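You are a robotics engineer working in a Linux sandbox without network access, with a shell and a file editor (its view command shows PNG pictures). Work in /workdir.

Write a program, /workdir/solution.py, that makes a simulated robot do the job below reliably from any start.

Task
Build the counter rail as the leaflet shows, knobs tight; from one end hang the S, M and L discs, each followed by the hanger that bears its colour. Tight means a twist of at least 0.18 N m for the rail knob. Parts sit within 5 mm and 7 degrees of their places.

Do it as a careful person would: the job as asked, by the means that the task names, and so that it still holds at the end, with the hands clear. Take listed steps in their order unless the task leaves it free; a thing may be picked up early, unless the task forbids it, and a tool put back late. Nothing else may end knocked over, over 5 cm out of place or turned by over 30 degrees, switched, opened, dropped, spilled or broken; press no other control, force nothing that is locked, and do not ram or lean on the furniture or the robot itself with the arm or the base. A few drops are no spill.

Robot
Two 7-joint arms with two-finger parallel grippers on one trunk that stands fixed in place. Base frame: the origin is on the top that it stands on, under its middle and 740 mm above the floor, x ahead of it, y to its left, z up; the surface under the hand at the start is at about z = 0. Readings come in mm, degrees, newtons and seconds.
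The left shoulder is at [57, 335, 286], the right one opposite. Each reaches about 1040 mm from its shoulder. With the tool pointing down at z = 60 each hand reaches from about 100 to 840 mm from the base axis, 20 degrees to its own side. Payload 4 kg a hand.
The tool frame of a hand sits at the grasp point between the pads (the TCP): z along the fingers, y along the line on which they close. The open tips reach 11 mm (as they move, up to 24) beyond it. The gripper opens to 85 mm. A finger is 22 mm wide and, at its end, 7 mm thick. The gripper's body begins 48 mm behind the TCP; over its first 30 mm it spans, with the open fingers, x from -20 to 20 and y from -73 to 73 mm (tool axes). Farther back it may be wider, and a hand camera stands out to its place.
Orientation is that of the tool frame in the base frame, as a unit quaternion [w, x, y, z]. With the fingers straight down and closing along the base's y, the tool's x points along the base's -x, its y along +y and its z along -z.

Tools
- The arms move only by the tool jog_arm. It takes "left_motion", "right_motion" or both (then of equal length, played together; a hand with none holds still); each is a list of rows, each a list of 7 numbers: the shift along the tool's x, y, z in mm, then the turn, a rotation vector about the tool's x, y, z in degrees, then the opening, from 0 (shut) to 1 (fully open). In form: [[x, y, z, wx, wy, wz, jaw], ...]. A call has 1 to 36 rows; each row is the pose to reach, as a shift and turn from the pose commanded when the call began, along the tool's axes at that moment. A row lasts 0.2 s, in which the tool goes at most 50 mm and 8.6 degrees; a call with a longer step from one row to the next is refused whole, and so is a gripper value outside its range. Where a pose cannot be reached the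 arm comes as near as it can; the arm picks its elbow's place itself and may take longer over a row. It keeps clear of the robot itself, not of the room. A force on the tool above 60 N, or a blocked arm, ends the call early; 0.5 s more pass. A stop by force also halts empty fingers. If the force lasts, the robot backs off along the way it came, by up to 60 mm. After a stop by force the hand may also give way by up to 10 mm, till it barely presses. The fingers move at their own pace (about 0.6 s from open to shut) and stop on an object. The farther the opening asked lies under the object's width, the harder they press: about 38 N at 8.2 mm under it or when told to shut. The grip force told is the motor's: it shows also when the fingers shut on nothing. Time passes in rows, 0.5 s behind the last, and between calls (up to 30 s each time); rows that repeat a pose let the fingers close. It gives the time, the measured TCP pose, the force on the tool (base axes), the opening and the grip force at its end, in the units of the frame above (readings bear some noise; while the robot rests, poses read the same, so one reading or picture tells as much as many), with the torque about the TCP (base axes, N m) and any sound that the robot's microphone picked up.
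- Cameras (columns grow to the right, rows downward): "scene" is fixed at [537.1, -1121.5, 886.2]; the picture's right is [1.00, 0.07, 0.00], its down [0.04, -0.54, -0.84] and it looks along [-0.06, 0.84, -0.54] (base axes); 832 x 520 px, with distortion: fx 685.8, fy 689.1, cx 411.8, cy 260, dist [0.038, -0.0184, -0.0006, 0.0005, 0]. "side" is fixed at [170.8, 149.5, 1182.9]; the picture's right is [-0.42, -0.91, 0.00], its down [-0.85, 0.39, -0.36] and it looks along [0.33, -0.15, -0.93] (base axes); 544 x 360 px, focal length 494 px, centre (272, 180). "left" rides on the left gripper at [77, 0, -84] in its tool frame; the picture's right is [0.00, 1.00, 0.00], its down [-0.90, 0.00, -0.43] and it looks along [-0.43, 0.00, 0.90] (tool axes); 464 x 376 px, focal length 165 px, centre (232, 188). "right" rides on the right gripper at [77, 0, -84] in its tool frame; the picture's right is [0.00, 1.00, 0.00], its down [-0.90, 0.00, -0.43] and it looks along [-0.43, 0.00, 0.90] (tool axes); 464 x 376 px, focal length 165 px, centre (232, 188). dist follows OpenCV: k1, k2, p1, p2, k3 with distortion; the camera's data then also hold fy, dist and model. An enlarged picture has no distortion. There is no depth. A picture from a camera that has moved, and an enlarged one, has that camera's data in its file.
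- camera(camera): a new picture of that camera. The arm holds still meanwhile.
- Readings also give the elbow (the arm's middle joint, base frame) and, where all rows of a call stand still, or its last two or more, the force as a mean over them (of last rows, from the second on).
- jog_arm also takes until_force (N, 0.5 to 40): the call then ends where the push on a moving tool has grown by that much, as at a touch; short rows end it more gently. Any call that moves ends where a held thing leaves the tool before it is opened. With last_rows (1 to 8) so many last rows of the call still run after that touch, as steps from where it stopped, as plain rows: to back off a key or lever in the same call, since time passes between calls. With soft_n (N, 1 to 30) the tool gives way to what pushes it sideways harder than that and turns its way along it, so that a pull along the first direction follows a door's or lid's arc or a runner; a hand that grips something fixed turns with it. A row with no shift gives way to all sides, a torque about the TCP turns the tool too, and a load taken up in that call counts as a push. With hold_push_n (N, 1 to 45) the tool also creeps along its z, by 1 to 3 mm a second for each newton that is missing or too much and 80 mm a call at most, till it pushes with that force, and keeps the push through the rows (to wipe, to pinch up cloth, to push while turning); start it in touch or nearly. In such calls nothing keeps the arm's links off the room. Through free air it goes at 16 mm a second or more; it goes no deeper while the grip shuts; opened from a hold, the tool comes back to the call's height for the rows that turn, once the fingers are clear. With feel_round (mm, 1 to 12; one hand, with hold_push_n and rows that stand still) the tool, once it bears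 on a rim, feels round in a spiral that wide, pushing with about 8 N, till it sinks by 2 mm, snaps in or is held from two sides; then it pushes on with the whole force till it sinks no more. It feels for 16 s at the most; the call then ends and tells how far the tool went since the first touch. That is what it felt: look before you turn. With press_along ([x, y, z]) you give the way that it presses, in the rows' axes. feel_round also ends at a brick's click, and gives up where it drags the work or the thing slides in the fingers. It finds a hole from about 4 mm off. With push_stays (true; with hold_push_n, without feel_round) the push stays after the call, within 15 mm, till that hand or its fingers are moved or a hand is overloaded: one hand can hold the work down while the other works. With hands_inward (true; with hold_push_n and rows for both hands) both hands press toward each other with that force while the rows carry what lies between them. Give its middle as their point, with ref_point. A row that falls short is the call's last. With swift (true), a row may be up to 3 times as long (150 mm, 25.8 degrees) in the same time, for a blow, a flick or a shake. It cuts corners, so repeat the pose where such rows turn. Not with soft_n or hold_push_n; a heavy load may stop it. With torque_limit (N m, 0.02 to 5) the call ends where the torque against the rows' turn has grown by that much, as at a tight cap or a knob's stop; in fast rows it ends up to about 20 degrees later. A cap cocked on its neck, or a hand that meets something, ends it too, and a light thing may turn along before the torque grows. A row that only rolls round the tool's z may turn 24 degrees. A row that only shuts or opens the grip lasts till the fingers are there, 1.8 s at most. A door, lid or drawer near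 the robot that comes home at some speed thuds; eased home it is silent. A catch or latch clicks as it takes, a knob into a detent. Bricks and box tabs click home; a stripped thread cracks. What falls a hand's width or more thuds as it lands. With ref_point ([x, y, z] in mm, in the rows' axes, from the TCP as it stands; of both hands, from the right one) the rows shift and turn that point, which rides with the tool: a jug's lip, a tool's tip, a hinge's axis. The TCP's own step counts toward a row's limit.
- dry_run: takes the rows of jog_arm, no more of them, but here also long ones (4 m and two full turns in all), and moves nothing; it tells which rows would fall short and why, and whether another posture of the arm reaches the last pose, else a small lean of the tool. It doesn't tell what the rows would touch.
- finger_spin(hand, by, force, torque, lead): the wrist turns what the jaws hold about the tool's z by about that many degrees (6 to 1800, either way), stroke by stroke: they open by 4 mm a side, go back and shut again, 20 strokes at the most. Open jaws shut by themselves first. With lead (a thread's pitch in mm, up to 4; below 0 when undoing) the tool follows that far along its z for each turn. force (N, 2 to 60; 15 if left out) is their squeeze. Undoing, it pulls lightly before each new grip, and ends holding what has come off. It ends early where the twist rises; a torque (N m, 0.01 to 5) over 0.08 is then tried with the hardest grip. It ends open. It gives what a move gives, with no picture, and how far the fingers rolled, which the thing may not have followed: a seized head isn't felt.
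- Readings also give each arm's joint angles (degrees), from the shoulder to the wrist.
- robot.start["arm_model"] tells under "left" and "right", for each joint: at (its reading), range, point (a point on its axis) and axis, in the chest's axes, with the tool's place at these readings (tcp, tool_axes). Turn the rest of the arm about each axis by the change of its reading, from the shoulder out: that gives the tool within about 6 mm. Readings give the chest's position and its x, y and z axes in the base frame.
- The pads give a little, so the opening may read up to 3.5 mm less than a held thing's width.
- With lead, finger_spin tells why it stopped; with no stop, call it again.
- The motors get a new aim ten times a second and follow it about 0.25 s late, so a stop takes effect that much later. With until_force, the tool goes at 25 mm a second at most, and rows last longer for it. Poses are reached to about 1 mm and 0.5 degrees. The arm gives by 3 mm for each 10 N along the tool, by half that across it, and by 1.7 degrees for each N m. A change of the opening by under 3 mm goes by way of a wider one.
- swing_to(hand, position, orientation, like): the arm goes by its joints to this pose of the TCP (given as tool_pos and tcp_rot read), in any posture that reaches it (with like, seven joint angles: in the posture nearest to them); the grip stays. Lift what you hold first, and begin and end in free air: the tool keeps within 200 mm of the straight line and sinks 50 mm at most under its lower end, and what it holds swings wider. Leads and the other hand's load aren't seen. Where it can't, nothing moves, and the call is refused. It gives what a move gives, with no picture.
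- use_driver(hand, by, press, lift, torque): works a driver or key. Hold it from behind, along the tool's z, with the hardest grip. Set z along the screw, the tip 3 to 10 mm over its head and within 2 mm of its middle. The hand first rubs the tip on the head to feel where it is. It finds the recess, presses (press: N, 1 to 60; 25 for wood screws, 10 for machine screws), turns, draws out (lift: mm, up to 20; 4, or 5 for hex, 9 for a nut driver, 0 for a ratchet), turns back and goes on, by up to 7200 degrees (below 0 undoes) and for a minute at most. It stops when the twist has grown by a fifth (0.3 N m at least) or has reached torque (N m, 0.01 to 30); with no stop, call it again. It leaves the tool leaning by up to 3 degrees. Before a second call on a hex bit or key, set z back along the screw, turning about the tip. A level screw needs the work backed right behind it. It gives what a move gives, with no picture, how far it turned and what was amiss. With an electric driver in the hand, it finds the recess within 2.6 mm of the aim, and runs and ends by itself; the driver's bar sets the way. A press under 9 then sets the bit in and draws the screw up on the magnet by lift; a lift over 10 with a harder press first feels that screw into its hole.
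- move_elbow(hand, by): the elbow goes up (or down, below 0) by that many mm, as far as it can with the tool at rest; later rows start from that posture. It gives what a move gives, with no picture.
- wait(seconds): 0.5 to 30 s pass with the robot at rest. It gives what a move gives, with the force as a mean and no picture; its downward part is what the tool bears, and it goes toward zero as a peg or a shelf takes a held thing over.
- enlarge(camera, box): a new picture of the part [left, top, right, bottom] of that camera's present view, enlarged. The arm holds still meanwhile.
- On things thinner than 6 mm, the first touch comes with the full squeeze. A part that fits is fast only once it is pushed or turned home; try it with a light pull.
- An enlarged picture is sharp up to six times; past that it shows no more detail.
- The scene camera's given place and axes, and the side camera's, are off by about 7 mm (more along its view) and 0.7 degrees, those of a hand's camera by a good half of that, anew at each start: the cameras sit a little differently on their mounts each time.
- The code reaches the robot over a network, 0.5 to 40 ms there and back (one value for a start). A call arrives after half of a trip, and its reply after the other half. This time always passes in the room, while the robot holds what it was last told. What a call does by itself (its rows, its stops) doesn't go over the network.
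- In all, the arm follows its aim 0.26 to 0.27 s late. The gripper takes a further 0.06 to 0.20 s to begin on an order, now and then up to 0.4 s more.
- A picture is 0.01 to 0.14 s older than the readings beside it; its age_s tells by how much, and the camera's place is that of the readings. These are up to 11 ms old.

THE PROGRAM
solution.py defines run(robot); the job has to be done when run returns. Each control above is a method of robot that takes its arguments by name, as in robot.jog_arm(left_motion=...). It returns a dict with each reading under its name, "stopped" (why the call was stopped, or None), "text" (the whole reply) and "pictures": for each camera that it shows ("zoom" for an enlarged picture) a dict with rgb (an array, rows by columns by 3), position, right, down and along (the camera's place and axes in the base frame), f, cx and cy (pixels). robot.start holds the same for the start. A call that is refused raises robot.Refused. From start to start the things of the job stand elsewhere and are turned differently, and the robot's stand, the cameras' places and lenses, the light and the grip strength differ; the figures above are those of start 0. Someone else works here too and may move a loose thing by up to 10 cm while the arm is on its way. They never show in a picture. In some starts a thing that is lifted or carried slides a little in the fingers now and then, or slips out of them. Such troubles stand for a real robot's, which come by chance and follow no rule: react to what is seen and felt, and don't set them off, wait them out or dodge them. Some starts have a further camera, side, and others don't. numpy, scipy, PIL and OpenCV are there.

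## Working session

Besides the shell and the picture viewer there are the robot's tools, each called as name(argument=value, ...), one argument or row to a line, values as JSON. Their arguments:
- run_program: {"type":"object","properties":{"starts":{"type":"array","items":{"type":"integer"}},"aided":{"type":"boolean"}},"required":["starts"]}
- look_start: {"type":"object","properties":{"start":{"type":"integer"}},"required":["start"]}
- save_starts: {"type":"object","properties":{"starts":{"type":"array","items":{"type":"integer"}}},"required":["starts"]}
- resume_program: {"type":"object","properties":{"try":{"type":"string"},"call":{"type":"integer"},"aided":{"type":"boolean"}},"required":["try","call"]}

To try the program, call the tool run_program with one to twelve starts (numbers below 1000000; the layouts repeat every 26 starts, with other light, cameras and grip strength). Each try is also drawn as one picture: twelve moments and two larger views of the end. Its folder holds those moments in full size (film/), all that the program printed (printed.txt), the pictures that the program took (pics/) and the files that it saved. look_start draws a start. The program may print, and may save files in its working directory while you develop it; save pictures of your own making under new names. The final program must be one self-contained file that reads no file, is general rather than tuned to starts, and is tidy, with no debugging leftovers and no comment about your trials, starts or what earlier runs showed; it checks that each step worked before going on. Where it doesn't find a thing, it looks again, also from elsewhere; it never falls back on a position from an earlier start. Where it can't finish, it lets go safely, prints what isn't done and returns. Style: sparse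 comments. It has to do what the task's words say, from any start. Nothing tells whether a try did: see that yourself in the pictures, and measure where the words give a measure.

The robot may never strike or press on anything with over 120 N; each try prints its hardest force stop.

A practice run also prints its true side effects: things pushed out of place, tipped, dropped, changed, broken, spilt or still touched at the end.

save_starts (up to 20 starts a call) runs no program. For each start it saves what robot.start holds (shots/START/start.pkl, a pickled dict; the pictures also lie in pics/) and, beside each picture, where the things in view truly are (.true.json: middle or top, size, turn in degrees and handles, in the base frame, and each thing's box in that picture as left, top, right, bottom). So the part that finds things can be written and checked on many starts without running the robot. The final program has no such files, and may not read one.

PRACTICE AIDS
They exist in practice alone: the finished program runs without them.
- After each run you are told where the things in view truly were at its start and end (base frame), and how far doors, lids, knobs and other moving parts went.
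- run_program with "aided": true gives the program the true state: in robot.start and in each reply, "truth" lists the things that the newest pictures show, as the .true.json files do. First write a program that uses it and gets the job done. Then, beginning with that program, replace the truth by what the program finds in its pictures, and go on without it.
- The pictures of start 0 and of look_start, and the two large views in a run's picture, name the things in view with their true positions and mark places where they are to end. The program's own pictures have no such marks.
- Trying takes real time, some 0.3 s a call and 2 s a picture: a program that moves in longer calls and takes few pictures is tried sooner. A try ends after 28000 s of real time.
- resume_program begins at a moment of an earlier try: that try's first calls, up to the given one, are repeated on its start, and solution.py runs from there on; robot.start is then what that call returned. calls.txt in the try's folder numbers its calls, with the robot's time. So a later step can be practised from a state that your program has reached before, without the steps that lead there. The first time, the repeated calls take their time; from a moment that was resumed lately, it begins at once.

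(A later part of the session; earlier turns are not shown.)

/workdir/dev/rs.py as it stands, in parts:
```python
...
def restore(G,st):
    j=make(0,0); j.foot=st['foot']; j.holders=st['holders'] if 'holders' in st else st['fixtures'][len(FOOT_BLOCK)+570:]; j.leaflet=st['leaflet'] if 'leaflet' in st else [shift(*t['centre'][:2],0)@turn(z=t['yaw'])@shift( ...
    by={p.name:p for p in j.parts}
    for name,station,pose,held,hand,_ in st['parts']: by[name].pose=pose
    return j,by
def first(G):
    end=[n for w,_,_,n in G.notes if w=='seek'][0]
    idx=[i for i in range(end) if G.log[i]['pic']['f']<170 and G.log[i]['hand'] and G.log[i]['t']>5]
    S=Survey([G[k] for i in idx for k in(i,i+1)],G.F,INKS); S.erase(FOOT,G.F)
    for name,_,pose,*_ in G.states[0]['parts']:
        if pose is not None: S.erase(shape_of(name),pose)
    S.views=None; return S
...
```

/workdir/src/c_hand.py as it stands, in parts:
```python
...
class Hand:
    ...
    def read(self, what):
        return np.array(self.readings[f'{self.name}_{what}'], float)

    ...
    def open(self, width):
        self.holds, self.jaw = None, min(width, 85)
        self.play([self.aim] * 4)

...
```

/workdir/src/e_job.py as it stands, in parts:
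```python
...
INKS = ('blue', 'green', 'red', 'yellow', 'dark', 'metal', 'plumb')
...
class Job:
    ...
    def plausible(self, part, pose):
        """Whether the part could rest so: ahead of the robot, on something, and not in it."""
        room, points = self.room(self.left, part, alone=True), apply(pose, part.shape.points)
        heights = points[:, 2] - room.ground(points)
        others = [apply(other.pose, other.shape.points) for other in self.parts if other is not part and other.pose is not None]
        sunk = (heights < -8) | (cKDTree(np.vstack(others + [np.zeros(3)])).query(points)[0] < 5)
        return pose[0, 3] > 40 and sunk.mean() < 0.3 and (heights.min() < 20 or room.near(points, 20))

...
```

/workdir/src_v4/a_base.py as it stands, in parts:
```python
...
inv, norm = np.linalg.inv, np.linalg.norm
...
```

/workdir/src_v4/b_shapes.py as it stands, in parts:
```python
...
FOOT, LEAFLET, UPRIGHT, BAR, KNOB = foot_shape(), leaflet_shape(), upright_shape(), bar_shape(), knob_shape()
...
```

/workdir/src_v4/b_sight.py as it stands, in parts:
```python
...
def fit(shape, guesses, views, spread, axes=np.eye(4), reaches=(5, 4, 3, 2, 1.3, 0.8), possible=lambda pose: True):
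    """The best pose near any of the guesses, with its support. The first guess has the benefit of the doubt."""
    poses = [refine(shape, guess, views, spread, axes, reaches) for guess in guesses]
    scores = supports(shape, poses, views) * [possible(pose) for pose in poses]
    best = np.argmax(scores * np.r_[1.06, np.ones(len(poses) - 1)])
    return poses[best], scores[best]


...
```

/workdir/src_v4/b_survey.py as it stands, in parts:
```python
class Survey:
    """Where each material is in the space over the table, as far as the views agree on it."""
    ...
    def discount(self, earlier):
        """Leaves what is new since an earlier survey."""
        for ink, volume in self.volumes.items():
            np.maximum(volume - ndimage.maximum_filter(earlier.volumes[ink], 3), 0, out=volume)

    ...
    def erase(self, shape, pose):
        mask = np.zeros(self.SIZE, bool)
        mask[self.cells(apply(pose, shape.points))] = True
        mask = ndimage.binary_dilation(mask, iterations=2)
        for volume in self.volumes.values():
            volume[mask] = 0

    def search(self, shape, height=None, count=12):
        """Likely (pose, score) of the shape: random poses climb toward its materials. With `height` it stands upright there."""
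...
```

```bash
cd /workdir; export OMP_NUM_THREADS=1; (timeout 200 python dev/rep2.py 041_start401 1279 'green hanger' 1 2>&1 | tail -20) ; echo; (timeout 200 python dev/rep2.py 041_start402 1564 'green hanger' 1 2>&1 | tail -20); cat dev/rs.py | head -80; cat dev/show2.py; grep -n "pics" runs/041_start401/printed.txt | sed -n '/12[0-9][0-9] /p' | cut -c1-200 | head
```

```text
1279.0
   right 7 -113,86,56 -113,86,53 -113,86,49 -113,86,45 -113,86,42 -113,86,38 -113,86,34 [-113   86   34] load 1 hand 8 arm 168 {'until_force': 3}
   right 2 -113,86,46 -113,86,58 [-113   86   58] load 0 hand 9 arm 174 {}
   right 6 -115,90,68 -116,94,79 -118,97,90 -119,101,101 -121,105,112 -123,109,123 [-123  109  123] load 99 hand 5 arm 181 {}
put20/68

1563.5
   right 2 -334,167,40 -334,167,47 [-334  167   47] load 0 hand 41 arm 127 {}
   right 6 -328,170,56 -322,172,66 -316,175,75 -310,177,85 -304,180,95 -298,182,104 [-298  182  104] load 99 hand 11 arm 131 {}
put35/68
exec(open('/workdir/dev/mock.py').read().split("if __name__")[0].replace("Job.inspect=inspect",""))
def restore(G,st):
    j=make(0,0); j.foot=st['foot']; j.holders=st['holders'] if 'holders' in st else st['fixtures'][len(FOOT_BLOCK)+570:]; j.leaflet=st['leaflet'] if 'leaflet' in st else [shift(*t['centre'][:2],0)@turn(z=t['yaw'])@shift(y=-94) for e in G.log for t in e['truth'] if 'leaflet' in t['name']][0]
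    by={p.name:p for p in j.parts}
    for name,station,pose,held,hand,_ in st['parts']: by[name].pose=pose
    return j,by
def first(G):
    end=[n for w,_,_,n in G.notes if w=='seek'][0]
    idx=[i for i in range(end) if G.log[i]['pic']['f']<170 and G.log[i]['hand'] and G.log[i]['t']>5]
    S=Survey([G[k] for i in idx for k in(i,i+1)],G.F,INKS); S.erase(FOOT,G.F)
    for name,_,pose,*_ in G.states[0]['parts']:
        if pose is not None: S.erase(shape_of(name),pose)
    S.views=None; return S
def resurveys(G):
    i=[n for w,_,_,n in G.notes if w=='seek'][-1]; out=[]
    while i<len(G.log)-23:
        if G.log[i]['hand']=='right' and all(G.log[i+2*k]['pic']['f']<170 for k in range(12)): out.append(i); i+=24
        else: i+=1
    return out
if __name__=='__main__':
  for run in sys.argv[1:]:
    G=Log(run); B=first(G); seen=set()
    for n in resurveys(G):
        st=[s for s in G.states if s['t']<=G.log[n]['t']][-1]; j,by=restore(G,st)
        lost=j.lost()
        if not lost or (lost[0].name,run) in seen: continue
        seen.add((lost[0].name,run)); p=lost[0]; t=time.time()
        S=Survey([G[k] for k in range(n,n+24)],G.F,INKS); S.discount(B); S.erase(FOOT,G.F)
        for q in j.parts:
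            if q.pose is not None: S.erase(q.shape,q.pose)
        key={'yellow hanger':'small','green hanger':'medium','red hanger':'large'}.get(p.name, p.name.split()[0] if 'disc' in p.name else p.name.split()[-1])
        tr={tuple(np.round(np.array(x['centre'])/9)):x for e in G.log[n:n+24] for x in e['truth'] if key in x['name'] and ('disc' in x['name'])==('disc' in p.name)}
        tr=[x for x in tr.values() if not any(q.pose is not None and type(q) is type(p) and norm((apply(q.pose,(q.shape.points.min(0)+q.shape.points.max(0))/2)-x['centre']))<12 for q in j.parts)]
        g=sorted(j.guesses(S,p,p.stowed)+j.guesses(S,p),key=lambda g:-g[0])
        mid=(p.shape.points.min(0)+p.shape.points.max(0))/2
        print(run[4:],n,p.name,[(apply(inv(G.F),x['centre']).round().tolist(),x['tilt']) for x in tr[:1]],'|',' '.join(f"{1000*m:.0f}/{s:.2f}/{norm(apply(T,mid)-tr[0]['centre']) if tr else -1:.0f}" for m,s,T in g[:4]),f'{time.time()-t:.0f}s',flush=True)
exec(open('/workdir/dev/off2.py').read())
ims=[]
for a in sys.argv[1:]:
    run,idx=a.split(':'); G=Log(run)
    for i in eval('['+idx+']'):
        items=[(shape_of(n),r[0]) for w,n,r,_ in G.notes if w in('spot','feel','inspect') and r[0] is not None and i in r[2]]
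        ims.append(draw(G[i],items[:1],run[-3:]+' '+str(i)))
montage(ims,4,'pics/m.png',0.75)
187:  1241 inspect green hanger [-161.4   81.4   25.2  -15.6  -97.4   14.1] 0.71 pics 383-390
189:  1262 spot    green hanger [-161.5   81.5   27.   -15.6  -97.3   14.1] 0.68 pics 391-394
190:  1268 spot    green hanger [-161.6   81.1   26.6  -15.5  -97.1   14.1] 0.63 pics 395-396
191:  1272 feel    green hanger [-160.9   80.5   38.5  -15.6  -97.7   14.3] 0.67 pics 397-400 0.10 15.80
194:  1279 feel    green hanger [-160.8   80.4   38.5  -15.6  -97.7   14.3] 0.67 pics 401-404 -0.60 15.80
197:  1286 feel    green hanger [-160.8   80.4   38.6  -15.6  -97.7   14.3] 0.66 pics 405-408 -0.20 15.80
200:  1294 feel    green hanger [-160.8   80.3   38.6  -15.6  -97.7   14.3] 0.66 pics 409-412 -0.10 15.80
```

```bash
cd /workdir; cat src/a_base.py src/b_shapes.py
```

```text
"""Builds the counter rail, then hangs the size discs and the hangers on it.

The left hand mounts; the right hand gives a second view, and helps to regrasp what has been dropped.
Poses are 4x4 matrices, in mm and degrees.
"""
import collections
import contextlib
import dataclasses
import functools
import itertools

import cv2
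import numpy as np
from scipy import ndimage
from scipy.spatial import cKDTree
from scipy.spatial.distance import cdist
from scipy.spatial.transform import Rotation


class Trouble(Exception):
    """A step did not go as planned."""


class NoWay(Trouble):
    """There is no room for a move."""


class DeadEnd(Exception):
    """The job cannot be finished."""


# Geometry

def shift(x=0.0, y=0.0, z=0.0):
    T = np.eye(4)
    T[:3, 3] = x, y, z
    return T


def turn(x=0.0, y=0.0, z=0.0):
    T = np.eye(4)
    T[:3, :3] = Rotation.from_rotvec([x, y, z], degrees=True).as_matrix()
    return T


def placed(T, point):
    T = T.copy()
    T[:3, 3] = point
    return T


def at_height(T, z):
    return placed(T, [*T[:2, 3], z])


def aligned(a, b):
    """The least turn that takes the direction a to b."""
    return turn(*Rotation.align_vectors([b], [a])[0].as_rotvec(degrees=True))


def nudged(T, step):
    """T shifted and turned about its own origin, along the base's axes."""
    return placed(turn(*step[3:]) @ T, T[:3, 3] + step[:3])


def between(A, B):
    """The step that nudges A to B."""
    return np.r_[B[:3, 3] - A[:3, 3], Rotation.from_matrix(B[:3, :3] @ A[:3, :3].T).as_rotvec(degrees=True)]


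def apart(A, B):
    """How far apart two poses are, a degree counting as 2 mm."""
    return norm(between(A, B) * [1, 1, 1, 2, 2, 2])


def spaced(poses, most):
    """The poses after the first, with more put in so that none are over `most` apart, and with no repeats."""
    return [nudged(A, between(A, B) * t) for A, B in zip(poses, poses[1:]) if apart(A, B) > 0.01
            for t in np.linspace(0, 1, 2 + int(apart(A, B) / most))[1:]]


def apply(T, points):
    return np.asarray(points, float) @ T[:3, :3].T + T[:3, 3]


def unit(v):
    return v / np.maximum(np.linalg.norm(v, axis=-1, keepdims=True), 1e-9)


def angle(a, b):
    return np.degrees(np.arccos(np.clip(unit(a) @ unit(b), -1, 1)))


def wrap(degrees):
    return (degrees + 180) % 360 - 180


def heading(T):
    return np.degrees(np.arctan2(T[1, 0] - T[0, 1], T[0, 0] + T[1, 1]))


def down(yaw):
    return turn(z=yaw) @ turn(y=180)


inv, norm = np.linalg.inv, np.linalg.norm
UP, NOTHING = np.array([0, 0, 1.0]), np.zeros((0, 3))


# Shapes

def skin(rings, hollow=False):
    """Samples the edges of a surface given as rings of points: (point, two facet normals, length) per row."""
    rings = np.asarray(rings, float)
    ahead = np.roll(rings, -1, 1)
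    facets = unit(np.cross(ahead[:-1] - rings[1:], ahead[1:] - rings[:-1])) * (-1 if hollow else 1)
    middles = rings.mean(1)
    caps = [np.broadcast_to(unit(middles[a] - middles[b]), rings[:1].shape) for a, b in ((0, 1), (-1, -2))]
    capped = np.concatenate([caps[0], facets, caps[1]])
    edges = [(rings, ahead, capped[:-1], capped[1:]), (rings[:-1], rings[1:], np.roll(facets, 1, 1), facets)]
    a, b, n1, n2 = (np.vstack([edge[k].reshape(-1, 3) for edge in edges]) for k in range(4))
    length = norm(b - a, axis=1)
    counts = np.maximum(np.ceil(length / np.clip(length / 25, 2.5, 15)), 1).astype(int)
    row = np.repeat(np.arange(len(a)), counts)
    t = np.concatenate([(np.arange(n) + 0.5) / n for n in counts])[:, None]
    return np.c_[a[row] + (b - a)[row] * t, n1[row], n2[row], (length / counts)[row]]


def prism(outline, low, high, frame=np.eye(4), hollow=False):
    return skin([apply(frame, [(x, y, z) for x, y in outline]) for z in (low, high)], hollow)


def arc(radius, first=0, last=345, count=24):
    a = np.radians(np.linspace(first, last, count))
    return radius * np.c_[np.cos(a), np.sin(a)]


def oblong(x, y):
    return [(x, y), (-x, y), (-x, -y), (x, -y)]


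def lathe(profile):
    return skin([[(x, y, z) for x, y in arc(radius, 0, 350, 36)] for radius, z in profile])


def dense(line, step=5):
    line = np.asarray(line, float)
    return np.vstack([np.linspace(a, b, int(np.ceil(norm(b - a) / step)), endpoint=False) for a, b in zip(line, line[1:])] + [line[-1:]])


def wire(line, radius=3):
    along = unit(np.gradient(line, axis=0))
    across = np.cross(along, [1, 0, 0])
    return skin([p + np.outer(arc(radius, 0, 330, 12)[:, 0], [1, 0, 0]) + np.outer(arc(radius, 0, 330, 12)[:, 1], a) for p, a in zip(line, across)])


def grid(*axes):
    return np.array(list(itertools.product(*axes)), float)


FACING_X = turn(z=90) @ turn(x=90)
SOCKETS, NOTCHES = (-190, 190), (-125, -75, -25, 25, 75, 125)


class Shape:
    """`skins` are (ink, edges), fitted to pictures. `marks` are (ink, points, weight), for the search.
    `close_ups` are (point, size in mm) that are worth a picture. `twins` are lists of poses that look much the same
    from afar. `core` are the middles of 3 mm balls that hide the shape's own edges; `solid` are boxes that hide others."""

    def __init__(self, skins, marks, close_ups=(), twins=(), core=NOTHING, solid=()):
        self.skins, self.marks, self.close_ups, self.twins, self.core, self.solid = skins, marks, close_ups, twins, core, np.array(solid)
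        points = np.vstack([edges[:, :3] for _, edges in skins] + [marks[0][1]])
        self.points = points[np.unique(np.round(points / 3), axis=0, return_index=True)[1]]

    def hides(self, points, eye):
        way = unit(eye - points)
        ahead = way @ self.core.T - (way * points).sum(1)[:, None]
        return ((ahead > 5) & (cdist(points, self.core, 'sqeuclidean') - ahead ** 2 < 2.8 ** 2)).any(1)


def foot_shape():
    frames = [prism(oblong(half, half), 40.9, 41, shift(x), hollow) for x in SOCKETS for half, hollow in ((14.1, False), (9.1, True))]
    rim = np.vstack([grid(range(-200, 201, 25), (-67, 67), [41]), grid((-230, 230), (-40, 0, 40), [41])])
    return Shape([('bright', np.vstack(frames))],
                 [('wood', grid(range(-210, 211, 30), (-45, -22, 22, 45), [41]), 1), ('wood', rim, -1)],
                 [((x, 0, 41), 80) for x in SOCKETS], solid=[((-220, -55, 11), (220, 55, 40))])


def leaflet_shape():
    """A sheet that leans back from its lower edge, and the prop behind it."""
    tent = [(x, y, z) for y, z in dense([(0, 0), (134, 265), (193, 0)], 10) for x in range(-210, 211, 14)]
    return Shape([('bright', prism(oblong(210, 148.5), -0.5, 0.5, turn(x=63) @ shift(y=148.5)))], [('paper', np.array(tent), 1)])


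def upright_shape():
    body = np.vstack([prism(oblong(8, 8), -180, 0), prism(arc(3), 0, 31)])
    body[:, 9] *= np.where(body[:, 2] > -1, 4, 1)
    ends = [flip @ shift(z=z) for flip in (np.eye(4), shift(z=-165) @ turn(x=180)) for z in (0, -8, 8, -16, 16, -24, 24, -32, 32)]
    return Shape([('any', body)],
                 [('metal', grid([0], [0], range(-175, 31, 10)), 1), ('plumb', grid((-7, 7), (-7, 7), range(-150, 0, 15)), 2)],
                 [((0, 0, 8), 70), ((0, 0, -120), 170)],
                 [[turn(z=a) for a in (0, 30, 60)], ends])


def bar_shape():
    top = [(x + dx, z) for x in NOTCHES[::-1] for dx, z in ((6.5, 10), (4, 7.5), (4, 3), (-4, 3), (-4, 7.5), (-6.5, 10))]
    pieces = [prism([(-180, -10), (180, -10), (180, 10), *top, (-180, 10)], -4, 4, turn(x=90))]
    pieces += [prism(arc(11), -10, 10, shift(x)) for x in SOCKETS] + [prism(arc(3.9), 9.9, 10, shift(x), True) for x in SOCKETS]
    body = np.vstack(pieces)
    body[:, 9] *= np.where(body[:, 9] < 5, 2, 0.5)
    marks = np.vstack([grid(range(-180, 181, 10), [0], [8]), grid((-197, -190, 190, 197), (-7, 7), [8])])
    return Shape([('any', body)], [('metal', marks, 1)], [((-150, 0, 5), 140), ((0, 0, 5), 170), ((150, 0, 5), 140)],
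                 [[shift(z=z) @ turn(x=a) @ shift(z=-z) for a in range(0, 360, 30) for z in (0, 8, -8)],
                  [shift(x) @ turn(x=a) for x in (0, -7, 7, -14, 14, -50, 50) for a in (0, 180)]])


def knob_shape():
    profile = [(8.5, -14), (10.9, -11.6), (12.5, -9), (13.5, -5.5), (14, -2), (13.9, 2.5), (12.5, 6.8), (10, 10.5), (7.2, 12.7), (4, 14)]
    ring = np.c_[arc(24, 0, 315, 8), np.zeros(8)]
    return Shape([('dark', lathe(0.985 * np.array(profile)))], [('dark', grid((-7, 7), (-7, 7), (-5, 5)), 1), ('dark', ring, -1)], [((0, 0, 0), 60)])


def disc_shape(colour):
    outline = [*arc(38, -78, 258, 56), (-4.5, -30), (-4.5, 6), (4.5, 6), (4.5, -30)]
    face = np.vstack([arc(33, -60, 240, 16), arc(20, -45, 225, 8)])
    return Shape([(colour, prism(outline, -2, 2, FACING_X))], [(colour, np.c_[np.zeros(24), face], 1)], [((0, 0, 0), 125)],
                 [[turn(x=a) for a in range(0, 360, 15)]], solid=[((-2, -y, -z), (2, y, z)) for y, z in arc(39, 15, 75, 5)])


def hanger_outline(span):
    return [(0, -65.5), (0.45 * span, -75.5), (span - 5, -102.5), (span, -113.5), (span - 7, -124.5), (0, -124.5)]


def hanger_shape(colour, span):
    half = hanger_outline(span)
    loop = half + [(-y, z) for y, z in half[-2::-1]]
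    lines = [dense([(0, y, z) for y, z in line], step) for line, step in ((loop, 8), ([(0, -42), (0, -30.5), *arc(20, -30, 205, 20)], 4))]
    return Shape([('blue', np.vstack([wire(line) for line in lines])), (colour, prism(oblong(7, 7), -61.5, -43.5))],
                 [('blue', np.vstack(lines)[::2], 1), (colour, grid((-4, 4), (-4, 4), (-57, -48)), 0.8)],
                 [((0, 0, -20), 120), ((0, 0, -65), 320)],
                 [[np.eye(4), turn(z=180)]],
                 np.vstack([dense(line, 3) for line in lines] + [grid((-4, 0, 4), (-4, 0, 4), range(-58, -45, 4))]))


FOOT, LEAFLET, UPRIGHT, BAR, KNOB = foot_shape(), leaflet_shape(), upright_shape(), bar_shape(), knob_shape()


def fingertips(width):
    return np.interp(width, [0, 28, 52, 70, 85], [24, 23.5, 21, 17, 11])


def gripper(width):
    """Boxes (low corner, high corner) that hold the hand, in the tool frame."""
    gap, tip = width / 2, fingertips(width)
    finger = [((-11, gap, tip - 38), (11, gap + 7.5, tip)), ((-13, gap + 6, tip - 38), (13, gap + 15, tip - 18)),
              ((-18, gap * 0.8 + 2, tip - 56), (18, gap * 0.8 + 38, tip - 38)), ((-19, gap * 0.4 + 4, -55), (19, gap * 0.4 + 56, tip - 56))]
    finger += [((a[0], -b[1], a[2]), (b[0], -a[1], b[2])) for a, b in finger]
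    return np.array(finger + [((-20, -68, -80), (20, 68, -50)), ((-42, -46, -330), (42, 46, -80)), ((42, -24, -135), (98, 24, -88))])


def block(low, high, step=7):
    return grid(*[np.linspace(a, b, int((b - a) / step) + 2) for a, b in zip(low, high)])


@functools.cache
def hand_points(width):
    return np.vstack([block(low, high, max(7, min(high - low) / 4)) for low, high in gripper(width)])


def inside(boxes, points, margin):
    low, high = boxes[:, 0] - margin, boxes[:, 1] + margin
    near = points[((points > low.min(0)) & (points < high.max(0))).all(1), None]
    return ((near > low) & (near < high)).all(2).any()


def corners(boxes):
    return boxes[:, list(itertools.product((0, 1), repeat=3)), range(3)].reshape(-1, 3)
```

```bash
cd /workdir; awk '{ for(i=1;i<=NF;i++) ; print }' runs/041_start402/calls.txt | grep -n -E " 14[5-9][0-9]\.| 15[0-3][0-9]\." | cut -c1-260 | head -40; grep -E "^ +(14[0-9][0-9]|15[0-9][0-9]) " runs/041_start402/printed.txt | cut -c1-220
```

```text
1046:1046 1451.0 s swing_to
1047:1047 1454.3 s jog_arm
1048:1048 1454.4 s enlarge
1049:1049 1454.4 s enlarge
1050:1050 1456.4 s jog_arm
1051:1051 1457.3 s jog_arm
1052:1052 1458.2 s jog_arm
1053:1053 1458.3 s enlarge
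1054:1054 1458.3 s enlarge
1055:1055 1458.4 s enlarge
1056:1056 1458.4 s enlarge
1057:1057 1483.3 s jog_arm
1058:1058 1484.5 s jog_arm
1059:1059 1485.7 s jog_arm
1060:1060 1486.7 s jog_arm
1061:1061 1486.7 s enlarge
1062:1062 1486.7 s enlarge
1063:1063 1516.1 s jog_arm
1064:1064 1518.9 s jog_arm
1065:1065 1520.4 s jog_arm
1066:1066 1521.3 s jog_arm
1067:1067 1521.4 s enlarge
1068:1068 1521.4 s enlarge
  1416 SHORT left [-368.   59.  135. -113.  113.   -0.] [ 68.  65. -46.  46.  38. 101. -54.]
  1418 SHORT left [-361.   42.  135. -113.  113.    0.] [ 64.  75. -77.  41.  65. 112. -60.]
  1422 elbow left [ 65.  62. -61.  42.  46. 114. -56.] [ 73.  54. -23.  43.  19. 106. -44.]
  1427 SHORT left [-328.   86.  334. -114.  114.    0.] [ 81.  46.   0.  36.   3. 117. -34.]
  1427 inspect green hanger [-225.2  193.1    5.9  -15.6   93.1    7.1] 0.64 pics 409-412
  1429 SHORT left [-326.   90.  341. -114.  114.   -0.] [ 83.  45.   8.  36.  -1. 118. -32.]
  1435 choose  green hanger right [-334.4  167.1   32.6  116.1  -92.3  -23.1] 6 31.60
  1449 spot    green hanger [-225.2  193.4    6.8  -16.    93.     6.9] 0.51 pics 413-416
  1454 spot    green hanger [-225.2  193.2    6.7  -15.5   92.7    7.1] 0.59 pics 417-418
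  1521 feel    green hanger [-226.2  192.8    7.   -16.2   94.8    6.8] 0.48 pics 419-426 -0.30 5.30
  1559 offer   green hanger right [  0.3   0.3 339.8 -99.   73.  -24.7] [ 26.3  10.4 471.5 143.5 -89.8  12.6]
  1564 feel    green hanger [-226.7  193.3    7.4  -16.9   94.5    6.5] 0.47 pics 427-430 -0.10 5.30
  1564 offer   green hanger right [   0.3    0.3  399.8 -120.8   85.6  -21.2] [ 64.4  47.2 508.4 124.5 -75.5   3.3]
  1587 feel    green hanger [-227.2  194.3    7.4  -17.9   94.1    6.3] 0.47 pics 431-434 0.60 5.30
  1587 offer   green hanger right [   0.3    0.3  339.8 -120.1   86.3  -20.2] [ 65.2  46.5 448.  124.  -76.4   2.9]
```

```bash
cd /workdir; export OMP_NUM_THREADS=1; grep -E "^ +(7[6-9][0-9]|8[0-9][0-9]|9[0-9][0-9]) " runs/041_start402/printed.txt | grep -v still | cut -c1-160; cat src/b_survey.py; sed -n 1,60p dev/off2.py
```

```text
   762 foot    None [ 0.   0.1 -0.   0.   0.   0. ] 0.41
   762 leaflet None [ 40.  198.    0.1  -0.   -0.   -7.8] 0.59
   762 TRUTH   None green size disc [ 385.2 -963.8 -703.2] yaw 15.00 tilt 0 247
   762 TRUTH   None red size disc [261.8  -0.8  35.8] yaw 0.00 tilt 53 247
   762 seek    red disc [265.2 -13.8  47.6   1.9   2.6 -76.8] 0.12
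   762 guess   red disc [276.5 -19.1  26.6 -79.2 -64.7  63.6] 0.10
   809 inspect red disc [268.5 -17.   22.1  22.7  17.4  91. ] 0.11 pics 271-274
   809 guess   red disc [265.2 -13.8  47.6   1.9   2.6 -76.8] 0.12
   839 inspect red disc [267.  -13.8  54.8 -48.4  39.1 -63.8] 0.08 pics 275-278
   839 guess   red disc [249.9 -14.1  42.   73.7  54.4  65.5] 0.10
   865 inspect red disc [252.1 -11.1  42.5  31.5  32.6  66.1] 0.16 pics 279-282
   865 guess   red disc [246.7 -40.2  48.    1.6  -1.8 -24.5] 0.08
   916 foot    None [-0.   0.2 -0.   0.   0.   0. ] 0.46
   916 leaflet None [ 40.  197.5   0.   -0.   -0.   -7.8] 0.58
   916 TRUTH   None green size disc [ 385.2 -963.8 -703.2] yaw 15.00 tilt 0 283
   916 TRUTH   None red size disc [261.8  -0.8  35.8] yaw 0.00 tilt 53 283
   916 seek    red disc [267.8   5.5  46.2  -0.1  -0.7  23. ] 0.16
   916 guess   red disc [ 265.3    2.3   39.3 -170.1  -36.2   -0.7] 0.17
   962 inspect red disc [266.5   4.   32.7  10.9  30.1  13.7] 0.16 pics 307-310
   962 guess   red disc [267.8   5.5  46.2  -0.1  -0.7  23. ] 0.16
   962 guess   red disc [264.2  26.   61.3 120.3 -87.6 -51. ] 0.11
   991 inspect red disc [256.4  19.7  66.4 100.  -67.6 -80.6] 0.12 pics 311-314
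   991 choose  yellow hanger left [-333.7    9.2  155.7  112.8 -112.5   25.4] 6 0.00


class Survey:
    """Where each material is in the space over the table, as far as the views agree on it."""
    CELL, SIZE, CORNER = 6, (210, 135, 44), (-630, -240, 0)

    def __init__(self, views, frame, inks):
        self.views, self.frame, self.region = views, frame @ shift(*self.CORNER), True
        floor = np.float32(apply(self.frame, grid(*map(range, self.SIZE[:2]), [0]) * self.CELL)).reshape(*self.SIZE[:2], 3)
        totals = np.zeros((len(inks) + 1, *self.SIZE), np.float32)
        for view in views:
            width, clear = 2 * int(view.f / 150 * (view.owner is not None)) + 1, view.clear()
            layers = np.dstack([cv2.dilate(view.ink(ink), np.ones((width, width), np.uint8)) * clear for ink in inks] + [clear])
            for level in range(self.SIZE[2]):
                totals[..., level] += sample(layers, view.project(floor + np.float32(UP * level * self.CELL))).transpose(2, 0, 1)
        totals[:-1] /= totals[-1] + 1.5
        self.volumes = dict(zip(inks, np.square(totals, out=totals)))
        for ink in {'metal', 'dark', 'plumb'} & set(inks):
            flanks = ((7, 7, 1), (1, 7, 7), (7, 1, 7))[:3 if ink == 'plumb' else 1]
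            self.volumes[ink] -= np.max([ndimage.grey_opening(self.volumes[ink], size) for size in flanks], axis=0)

    def keep_to_board(self):
        x, y, _ = (index * self.CELL + corner for index, corner in zip(np.indices(self.SIZE, sparse=True), self.CORNER))
        self.region = (abs(x) < 450) & (y < 125)

    def discount(self, earlier):
        """Leaves what is new since an earlier survey."""
        for ink, volume in self.volumes.items():
            np.maximum(volume - ndimage.maximum_filter(earlier.volumes[ink], 3), 0, out=volume)

    def cells(self, points):
        index = np.round(apply(inv(self.frame), points) / self.CELL).astype(int)
        return tuple(np.clip(index[..., k], 0, n - 1) for k, n in enumerate(self.SIZE))

    def erase(self, shape, pose):
        mask = np.zeros(self.SIZE, bool)
        mask[self.cells(apply(pose, shape.points))] = True
        mask = ndimage.binary_dilation(mask, iterations=2)
        for volume in self.volumes.values():
            volume[mask] = 0

    def search(self, shape, height=None, count=12):
        """Likely (pose, score) of the shape: random poses climb toward its materials. With `height` it stands upright there."""
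        rng, n, middle = np.random.default_rng(0), 2400, shape.points.mean(0)
        ink, points, _ = shape.marks[0]
        weights = sum(self.volumes[ink] for ink, _, weight in shape.marks if weight > 0).astype(float) ** 3 * self.region + 1e-12
        if height is not None:
            levels = np.arange(self.SIZE[2]) * self.CELL - height
            weights *= (levels > points[:, 2].min() - 5) & (levels < points[:, 2].max() + 5)
        seeds = np.unravel_index(rng.choice(weights.size, n, p=weights.ravel() / weights.sum()), self.SIZE)
        pivots, spots = points[rng.integers(len(points), size=n)], apply(self.frame, np.transpose(seeds) * self.CELL)
        turnable, movable = np.ones((2, 3)) if height is None else (UP, 1 - UP)
        if height is not None:
            spots[:, 2] = self.frame[2, 3] + height + pivots[:, 2]
        turns = Rotation.from_quat(rng.normal(size=(n, 4)) * [*turnable, 1])

        def score(turns, spots):
            total = 0
            for ink, points, weight in shape.marks:
                world = (points - pivots[:, None]) @ turns.as_matrix().transpose(0, 2, 1) + spots[:, None]
                total += weight * (volumes[ink][self.cells(world)] * (world[..., 2] > self.frame[2, 3] - 4)).mean(1)
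            return total

        for blur, keep in ((1.5, 900), (0.8, 500), (0.4, 500)):
            volumes = {ink: ndimage.gaussian_filter(self.volumes[ink] * self.region, blur) for ink, _, _ in shape.marks}
            scores = score(turns, spots)
            for _ in range(40):
                jolt = rng.normal(size=(2, *spots.shape)) * blur * rng.uniform(0.1, 1, (2, len(spots), 1)) ** 2
                tried = Rotation.from_rotvec(0.4 * jolt[0] * turnable) * turns, spots + 10 * jolt[1] * movable
                better = np.maximum(scores, score(*tried))
                won, scores = (better > scores)[:, None], better
                turns, spots = Rotation.from_quat(np.where(won, tried[0].as_quat(), turns.as_quat())), np.where(won, tried[1], spots)
            order, crowds = np.argsort(-scores), collections.defaultdict(itertools.count)
            places = ((turns.apply(middle - pivots) + spots) // 50)[order]
            best = order[[next(crowds[tuple(place)]) < keep / 15 for place in places]][:keep]
            turns, spots, pivots, scores = turns[best], spots[best], pivots[best], scores[best]
        found = []
        for rotation, spot, pivot, merit in zip(turns, spots, pivots, scores):
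            pose = shift(*spot) @ turn(*rotation.as_rotvec(degrees=True)) @ shift(*-pivot)
            if len(found) < count and merit >= 0.45 * scores[0] and all(norm(apply(pose, middle) - apply(other, middle)) > 20 for other, _ in found):
                found.append((pose, merit))
        return found
import pickle, sys, time
sys.path.insert(0,'/workdir/dev')
from mont import montage,label
for _f in ('a_base','b_shapes','b_sight','b_survey','c_hand','d_parts','e_job'): exec(compile(open(f'/workdir/src/{_f}.py').read(),_f,'exec'))
np.set_printoptions(suppress=True,precision=1,linewidth=220)
class Fake:
    def __init__(s,name): s.name=name; s.mount=np.eye(4); s.balance=np.ones(3); s.T=shift(0,0,3000); s.w=85.
    def pose(s): return s.T
    def read(s,k): return s.T[:3,3] if k=='tool_pos' else s.w
class Log:
        d=pickle.load(open(f'/workdir/runs/{path}/log.pkl','rb')); s.path,s.states=path,d.get('states'); s.log,s.notes,s.F=d['log'],d['notes'],d['foot']
        s.H={n:Fake(n) for n in('left','right')}
        for n,h in s.H.items(): h.mount,h.balance=d['mounts'][n]
    def __getitem__(s,i):
        e=s.log[i]
        for n,h in s.H.items(): h.T,h.w=e['tools'][n]
        pic=dict(e['pic'])
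        if 'at' in e:
            f=open(f'/workdir/runs/{s.path}/pics.bin','rb'); f.seek(e['at']); pic['rgb']=pickle.load(f)
        return View(pic,list(s.H.values()),s.H.get(e['hand']))
    def loc(s,T): return between(np.eye(4),inv(s.F)@T)
    def truth(s,i,name): return [(apply(inv(s.F),t['centre']).round(1),t['yaw'],t['tilt']) for t in s.log[i]['truth'] or [] if name in t['name']]
SH={'upright':UPRIGHT,'bar':BAR,'knob':KNOB,**{c+' disc':disc_shape(c) for c in('yellow','green','red')},**{c+' hanger':hanger_shape(c,w) for c,w in(('yellow',107),('green',122),('red',137))}}
def shape_of(name): return SH.get(name) or SH[name.split()[-1]]
def draw(view,items,text='',reach=0.8):
    im=np.clip(view.rgb(),0,255).astype(np.uint8).copy()
    for shape,pose in items:
        r=view.match(shape,pose,reach)
        for (u,v),q in zip(view.project(r[:,:3]),r):
            good=q[8]*np.exp(-(q[6]/(0.45+0.8*q[7]))**2)>.4
            cv2.circle(im,(int(u*16-8),int(v*16-8)),16,(0,255,255) if good else (255,0,255),-1,cv2.LINE_AA,4)
    return label(im,text)
def note(*a): pass
```

```bash
cd /workdir; cat src/b_sight.py
```

```text
# Sight

TINTS = {'blue': (-0.5, -0.5, 1), 'green': (-0.7, 1, -0.3), 'red': (1, -0.7, -0.3), 'yellow': (0.4, 0.6, -1), 'dark': (-1, -0.5, 0)}


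def ramp(value, zero, one):
    return np.clip((value - zero) / (one - zero), 0, 1)


def sample(image, pixels):
    flat = np.clip(pixels - 0.5, -5, 5000).astype(np.float32)
    return cv2.remap(image, flat[..., 0], flat[..., 1], cv2.INTER_LINEAR, borderMode=cv2.BORDER_REPLICATE)


class View:
    """A picture with its camera, and with the hands as they stood."""

    def __init__(self, picture, hands, owner=None):
        self.f, self.centre = float(picture['f']), np.float32([picture['cx'], picture['cy']])
        self.picture, self.size, self.owner = picture['rgb'], picture['rgb'].shape[1::-1], owner
        self.given = shift(*picture['position'])
        self.given[:3, :3] = Rotation.from_matrix(np.c_[picture['right'], picture['down'], picture['along']]).as_matrix()
        if owner:
            self.given = placed(self.given @ inv(CAMERA), owner.read('tool_pos')) @ CAMERA
        self.blockers = [(inv(hand.pose()), gripper(hand.read('gripper_width'))[:-1 if hand is owner else None]) for hand in hands]

    def frame(self):
        return self.given @ self.owner.mount if self.owner else self.given

    def rgb(self):
        return cv2.GaussianBlur(np.float32(self.picture), (0, 0), 0.7) * np.float32(self.owner.balance if self.owner else 1) + 4

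    def project(self, points):
        to_camera = inv(self.frame()).astype(points.dtype)
        local = points @ to_camera[:3, :3].T + to_camera[:3, 3]
        return self.centre + self.f * local[..., :2] / np.maximum(local[..., 2:], 1)

    def sees(self, points):
        pixels = self.project(points)
        seen = ((pixels > 3) & (pixels < np.array(self.size) - 3)).all(-1)
        for to_tool, boxes in self.blockers:
            eye = apply(to_tool, self.frame()[:3, 3])
            ray = apply(to_tool, points[seen]) - eye + 1e-6
            t = (boxes[:, :, None] - eye) / ray
            enter, leave = t.min(1).max(-1), t.max(1).min(-1)
            seen[seen] = ~((enter < leave) & (leave > 0) & (enter < 1 - 4 / norm(ray, axis=1))).any(0)
        return seen

    def clear(self):
        """1 where the picture shows the room, 0 at its rim and on the hands."""
        rows, columns = np.mgrid[2:self.size[1]:4, 2:self.size[0]:4]
        rays = np.dstack([(np.dstack([columns, rows]) - self.centre) / self.f, np.ones(rows.shape)])
        return cv2.resize(self.sees(apply(self.frame(), 2000 * rays)).astype(np.float32), self.size)

    def ink(self, name):
        """How much each pixel looks like that material, from 0 to 1."""
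        rgb = self.rgb()
        r, g, b = cv2.split(rgb)
        hue, saturation, value = cv2.split(cv2.cvtColor(rgb, cv2.COLOR_RGB2HSV))
        hue, light = hue - 360 * (hue > 180), np.log(value * (1 - saturation))
        return {
            'blue': lambda: ramp(1 - np.maximum(r, g) / b, 0.08, 0.4),
            'green': lambda: ramp(1 - np.maximum(r, b) / g, 0.06, 0.4),
            'red': lambda: ramp(saturation, 0.5, 0.7) * ramp(abs(hue), 14, 8),
            'yellow': lambda: ramp(saturation, 0.55, 0.8) * ramp(abs(hue - 50), 20, 12),
            'wood': lambda: ramp(saturation, 0.15, 0.3) * ramp(abs(hue - 13), 17, 10),
            'dark': lambda: ramp(value / np.percentile(value, 85), 0.7, 0.35) * ramp(r - b, 55, 25),
            'metal': lambda: ramp(cv2.morphologyEx(light, cv2.MORPH_TOPHAT, np.ones((31, 31), np.uint8)), 0.15, 0.45) * ramp(saturation, 0.3, 0.15),
            'plumb': self.plumb,
        }[name]().astype(np.float32)

    def plumb(self):
        """Edges that could be upright lines."""
        rows, columns = np.indices(self.size[::-1])
        x, y, z = self.frame()[2, :3]
        way, slope = unit(np.dstack([x * self.f - z * (columns - self.centre[0]), y * self.f - z * (rows - self.centre[1])])), self.slope('any')
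        return ramp(abs(slope[..., 0] * way[..., 1] - slope[..., 1] * way[..., 0]) - 3 * abs((slope * way).sum(-1)), 0.03, 0.15)

    @functools.lru_cache(maxsize=44)
    def slope(self, name):
        """The gradient toward that material; for 'any', that of whichever of brightness and warmth changes most."""
        rgb, gate = self.rgb(), 1
        light = np.log(rgb + 10)
        if name == 'any':
            layers = [light[..., 0] * 5, light[..., 2] * 5, (light[..., 0] - light[..., 2]) * 9]
        elif name == 'bright':
            layers = [light.min(2) * 1.5]
        else:
            layers = [rgb @ np.float32(TINTS[name]) * float(3 / np.percentile(rgb, 85))]
            gate = cv2.dilate(self.ink(name), np.ones((7, 7), np.uint8))[..., None]
        slopes = np.array([np.stack(np.gradient(cv2.GaussianBlur(layer, (0, 0), 0.8))[::-1], -1) for layer in layers])
        return gate * np.take_along_axis(slopes, norm(slopes, axis=-1).argmax(0)[None, ..., None], 0)[0]

    def match(self, shape, pose, reach):
        """Pairs the shape's outline with edges up to `reach` mm away. Rows: point, outward way, offset, pixel size,
        edge strength, length."""
        eye, rows = apply(inv(pose), self.frame()[:3, 3]), [np.zeros((0, 10))]
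        for ink, edges in shape.skins:
            sight = eye - edges[:, :3]
            front1, front2 = (edges[:, 3:6] * sight).sum(1), (edges[:, 6:9] * sight).sum(1)
            keep = front1 * front2 < 0
            if ink == 'any':
                keep |= (front1 > 0) & (front2 > 0) & ((edges[:, 3:6] * edges[:, 6:9]).sum(1) < 0.8)
            keep[keep] = self.sees(apply(pose, edges[keep, :3])) & ~shape.hides(edges[keep, :3], eye)
            if not keep.any():
                continue
            edges, sight, front1, front2 = edges[keep], sight[keep], front1[keep, None], front2[keep, None]
            points = apply(pose, edges[:, :3])
            outward = unit((edges[:, 3:6] * front2 - edges[:, 6:9] * front1) * np.sign(front2 - front1)) @ pose[:3, :3].T
            pixels = self.project(points)
            step = self.project(points + 0.1 * outward) - pixels
            size, way = 0.1 / np.maximum(norm(step, axis=1), 1e-3), unit(step)
            span = reach + 1.5 * size[:, None]
            offsets = np.linspace(-1, 1, int(np.clip(2.5 * np.median(span / size[:, None]), 9, 90))) * span
            slope = sample(self.slope(ink), pixels[:, None] + (offsets / size[:, None])[..., None] * way[:, None])
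            across = -(slope * way[:, None]).sum(-1)
            aslant = abs(slope[..., 0] * way[:, None, 1] - slope[..., 1] * way[:, None, 0])
            strength = np.maximum((abs(across) if ink == 'any' else across) - 0.7 * aslant, 0)
            before, here, after = strength[:, :-2], strength[:, 1:-1], strength[:, 2:]
            peaks = (here >= before) * (here > after) * here / (here + 0.05)
            best = np.arange(len(points)), (peaks * np.exp(-(offsets[:, 1:-1] / span) ** 2)).argmax(1)
            fraction = (after - before)[best] / np.maximum(2 * (2 * here - before - after)[best], 1e-6)
            offset = offsets[:, 1:-1][best] + np.clip(fraction, -0.5, 0.5) * (offsets[:, 1] - offsets[:, 0])
            length = edges[:, 9] * norm(np.cross(unit(np.cross(edges[:, 3:6], edges[:, 6:9])), unit(sight)), axis=1)
            rows.append(np.c_[points, outward, offset, size, peaks[best], length])
        return np.vstack(rows)


def equations(rows, origin):
    """What matched edges say about a step of the shape: (Jacobian, offsets, weights)."""
    jacobian = np.c_[rows[:, 3:6], np.radians(np.cross(rows[:, :3] - origin, rows[:, 3:6]))]
    return jacobian, rows[:, 6], rows[:, 8] ** 2 * rows[:, 9] / (0.3 + rows[:, 7]) ** 2 / 10


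def solve(jacobian, offsets, weights, slack, spread, pull=0):
    """Robust least squares; `spread` is how far each unknown is expected to stray, `pull` where to."""
    step, stiffness = np.zeros(jacobian.shape[1]), 1 / np.asarray(spread, float) ** 2
    for _ in range(3):
        w = weights / (1 + ((offsets - jacobian @ step) / slack) ** 2)
        step = np.linalg.solve((jacobian.T * w) @ jacobian + np.diag(stiffness), jacobian.T @ (w * offsets) + stiffness * pull)
    return step


def supports(shape, poses, views):
    """For each pose, the share of the visible outline that lies on edges; less where it shows little of itself."""
    found, visible = np.zeros((2, len(poses)))
    for k, pose in enumerate(poses):
        *_, offset, size, strength, length = np.vstack([view.match(shape, pose, 0.8) for view in views]).T
        weights = length / (0.3 + size)
        found[k], visible[k] = weights @ (strength * np.exp(-(offset / (0.45 + 0.8 * size)) ** 2)), weights.sum()
    return found / (np.maximum(visible, 0.4 * visible.max()) + 8)


def refine(shape, pose, views, spread, axes, reaches):
    """`spread` is how far the pose may be off, along and about `axes`. The outline may also swell a little."""
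    guess, basis = pose, np.kron(np.eye(2), axes[:3, :3])
    for reach in reaches:
        rows = np.vstack([view.match(shape, pose, reach) for view in views])
        jacobian, offsets, weights = equations(rows, pose[:3, 3])
        step = solve(np.c_[jacobian @ basis, np.ones(len(rows))], offsets, weights, reach / 2.5 + 0.4 * rows[:, 7],
                     [*spread, 0.15], np.r_[between(pose, guess) @ basis, 0])
        pose = nudged(pose, basis @ step[:6])
    return pose


def fit(shape, guesses, views, spread, axes=np.eye(4), reaches=(5, 4, 3, 2, 1.3, 0.8), possible=lambda pose: True):
    """The best pose near any of the guesses, with its support. The first guess has the benefit of the doubt."""
    poses = [refine(shape, guess, views, spread, axes, reaches) for guess in guesses]
    scores = supports(shape, poses, views) * [possible(pose) for pose in poses]
    best = np.argmax(scores * np.r_[1.06, np.ones(len(poses) - 1)])
    return poses[best], scores[best]


def scattered(pose, spread, count, axes=np.eye(4)):
    """The pose, and guesses strewn round it."""
    steps = np.random.default_rng(0).normal(size=(count, 6)) * spread @ np.kron(np.eye(2), axes[:3, :3].T)
    return [pose] + [nudged(pose, step) for step in steps]


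def settle(shape, pose, views, spread, twins=()):
    """Fits a rough pose, trying its twins and then its surroundings for as long as that helps."""
    for _ in range(3):
        last = pose
        for choices in twins:
            pose, _ = fit(shape, [pose @ twin for twin in choices], views, spread)
        pose, score = fit(shape, scattered(pose, np.array(spread) / 1.5, 6), views, spread)
        if norm(pose[:3, 3] - last[:3, 3]) < 1.5:
            break
    return pose, score


def calibrate(hands, foot, views):
    """Finds the foot and how the hand cameras sit on their mounts, from views of the sockets."""
    poses = [fit(FOOT, [shift(x, y) @ foot for x, y, _ in grid((0, -14, -7, 7, 14), (0, -14, -7, 7, 14), [0])],
                 [view], (30, 30, 0.1, 0.01, 0.01, 0.01)) for view in views]
    views, poses = zip(*[(view, pose) for view, (pose, score) in zip(views, poses) if score > 0.4] or [((), ())])
    if any(sum(getattr(view, 'owner', None) is hand for view in views) < 4 for hand in hands):
        raise Trouble('the sockets were not seen often enough')
    seen_as = [inv(view.frame()) @ pose for view, pose in zip(views, poses)]
    for reach in (8, 6, 4, 2, 1.3, 0.8, 0.8):
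        blocks = []
        for view, relative in zip(views, seen_as):
            pose = view.frame() @ relative if reach > 3 else foot
            rows = view.match(FOOT, pose, min(reach, 2))
            points = apply(foot @ inv(pose), rows[:, :3])
            rows[:, 6] += ((rows[:, :3] - points) * rows[:, 3:6]).sum(1)
            jacobian, offsets, weights = equations(rows, foot[:3, 3])
            by_camera = -equations(rows, view.frame()[:3, 3])[0] @ np.kron(np.eye(2), view.frame()[:3, :3])
            blocks.append(np.c_[jacobian, *(by_camera * (view.owner is hand) for hand in hands), offsets, weights])
        system = np.vstack(blocks)
        pull = np.concatenate([np.zeros(6)] + [between(hand.mount, np.eye(4)) for hand in hands])
        step = solve(system[:, :-2], *system[:, -2:].T, reach if reach > 3 else reach / 2,
                     [30, 30, 5, 1e-4, 1e-4, 5] + [4, 4, 4, 0.6, 0.6, 0.6] * len(hands), pull)
        foot = nudged(foot, step[:6])
        for hand, own in zip(hands, step[6:].reshape(-1, 6)):
            hand.mount = hand.mount @ shift(*own[:3]) @ turn(*own[3:])
    if supports(FOOT, [foot], views)[0] < 0.55:
        raise Trouble('the views of the sockets do not agree')
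    return foot


def find_leaflet(foot, views):
    guesses = [foot @ shift(x, y) @ turn(z=yaw) for x, y, yaw in grid(range(-120, 121, 30), (160, 180, 200), (-7, 0, 7))]
    pose, score = fit(LEAFLET, guesses, views, (60, 60, 0.1, 0.01, 0.01, 10), reaches=(30, 20, 12, 6, 3))
    note('leaflet', None, pose, score)
    if score < 0.3:
        raise Trouble('the leaflet was not seen')
    return pose
```

```bash
cd /workdir; export OMP_NUM_THREADS=1; python dev/show2.py 041_start402:271,272,273,274,279,280,281,282 2>&1 | tail -3
```

```text
(no output)
```

View /workdir/pics/m.png

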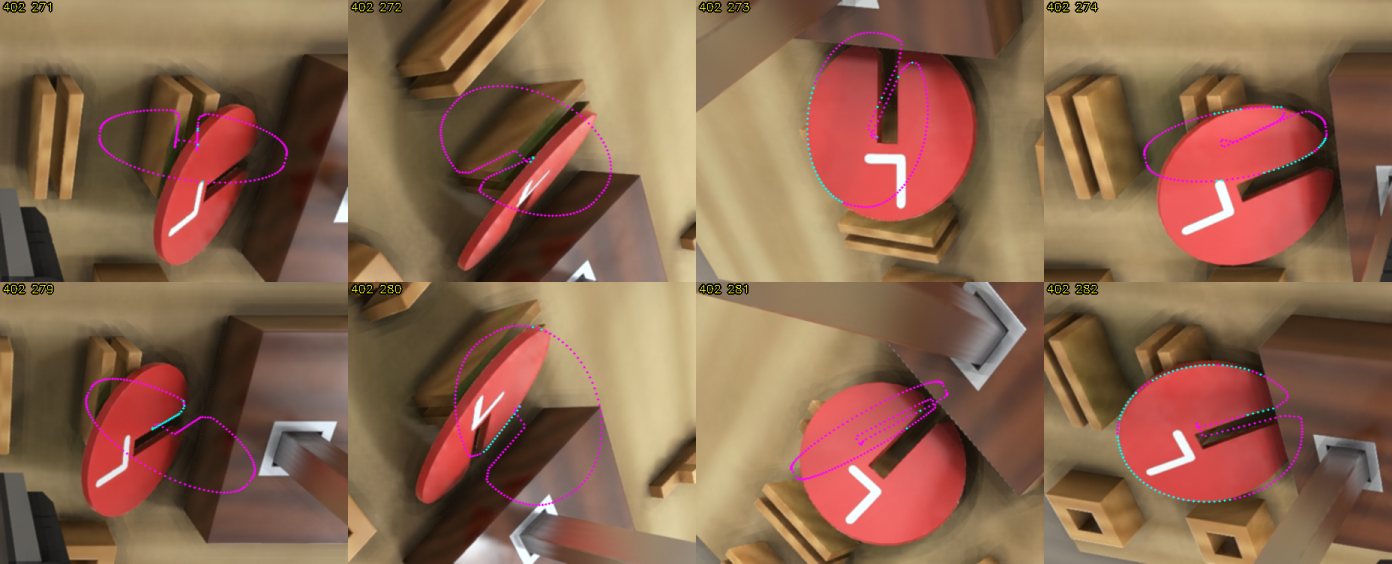

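```bash
cd /workdir; export OMP_NUM_THREADS=1; cat > dev/q402.py <<'E'
import sys; sys.argv=sys.argv[:1]+['x']
exec(open("/workdir/dev/rs.py").read().rsplit("if __name__",1)[0])
G=Log('041_start402'); B=first(G); n=247
st=[s for s in G.states if s['t']<=G.log[n]['t']][-1]; j,by=restore(G,st); p=by['red disc']; p.pose=None
S=Survey([G[k] for k in range(n,n+24)],G.F,INKS)
def show(S,tag):
    print(tag)
    for pose,m in S.search(p.shape):
        T,s=fit(p.shape,[pose],S.views[1::2],(6,6,6,6,6,6))
        print(G.loc(pose)[:3],(inv(G.F)@pose)[:3,0].round(2)*100,'%.3f'%m,'->',G.loc(T)[:3],(inv(G.F)@T)[:3,0].round(2)*100,'%.2f'%s,j.plausible(p,T))
show(S,'raw')
S.discount(B); show(S,'disc')
S.erase(FOOT,G.F)
for q in j.parts:
    if q.pose is not None: S.erase(q.shape,q.pose)
show(S,'erased')
t=time.time(); V=[G[k] for k in range(271,275)]; S=Survey(V,G.F,('red',)); S.views=[v for v in V for _ in (0,1)]; show(S,'close'); print(time.time()-t)
E
python dev/q402.py
```

```text
raw
[270.7 -19.3  29.5] [   1. -100.    2.] 0.489 -> [270.7 -16.9  31.3] [  -4. -100.   -6.] 0.10 True
[252.1 -18.3  42.1] [-23. -97.  -2.] 0.479 -> [248.3 -18.   41.1] [-22. -98.   5.] 0.10 True
[265.7 -10.4  52.8] [-31.  90. -32.] 0.368 -> [267.5 -12.5  50.8] [-35.  82. -45.] 0.09 True
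disc
[271.2 -18.4  30.1] [  -4. -100.    1.] 0.489 -> [270.8 -16.9  31.4] [  -5. -100.   -6.] 0.10 True
[251.2 -21.3  42.3] [  1. 100.  10.] 0.471 -> [249.4 -20.2  41.8] [-3. 99. 16.] 0.08 True
[260.3  -2.9  50.4] [-69. -42.  59.] 0.358 -> [261.2  -0.5  35.6] [-63.  -2.  78.] 0.41 True
erased
[269.8 -20.7  29.9] [16. 99.  2.] 0.494 -> [273.5 -19.5  28.3] [15. 99. -4.] 0.10 True
[252.2 -18.7  41.8] [14. 99.  7.] 0.471 -> [250.2 -14.3  41.9] [19. 98.  7.] 0.10 True
close
[260.8  -1.3  28.3] [ 71.   7. -70.] 0.356 -> [261.2  -0.4  35. ] [ 63.   1. -78.] 0.43 True
[280.8   8.1  48.4] [-68.  -5.  73.] 0.226 -> [280.7   8.6  50.8] [-67.  -4.  74.] 0.08 True
[281.9 -12.   53.1] [ 80.   1. -60.] 0.194 -> [283.8 -15.4  57.3] [ 82.   0. -58.] 0.08 True
[259.3 -22.2  40.6] [-84.  19.  51.] 0.190 -> [259.8 -20.9  41.7] [-88.  10.  47.] 0.07 True
[278.7  -3.8  19.5] [-17. -60. -78.] 0.190 -> [279.4 -10.4  19.1] [ -7. -63. -77.] 0.05 True
[260.9  14.2  55.4] [ 97.  23. -13.] 0.173 -> [260.5  10.9  55.2] [ 94.  24. -24.] 0.07 True
[238.5   8.   -5.1] [-94.   6.  33.] 0.170 -> [237.1   8.8  -3.6] [-95.   3.  31.] 0.05 False
1.2407305240631104
```

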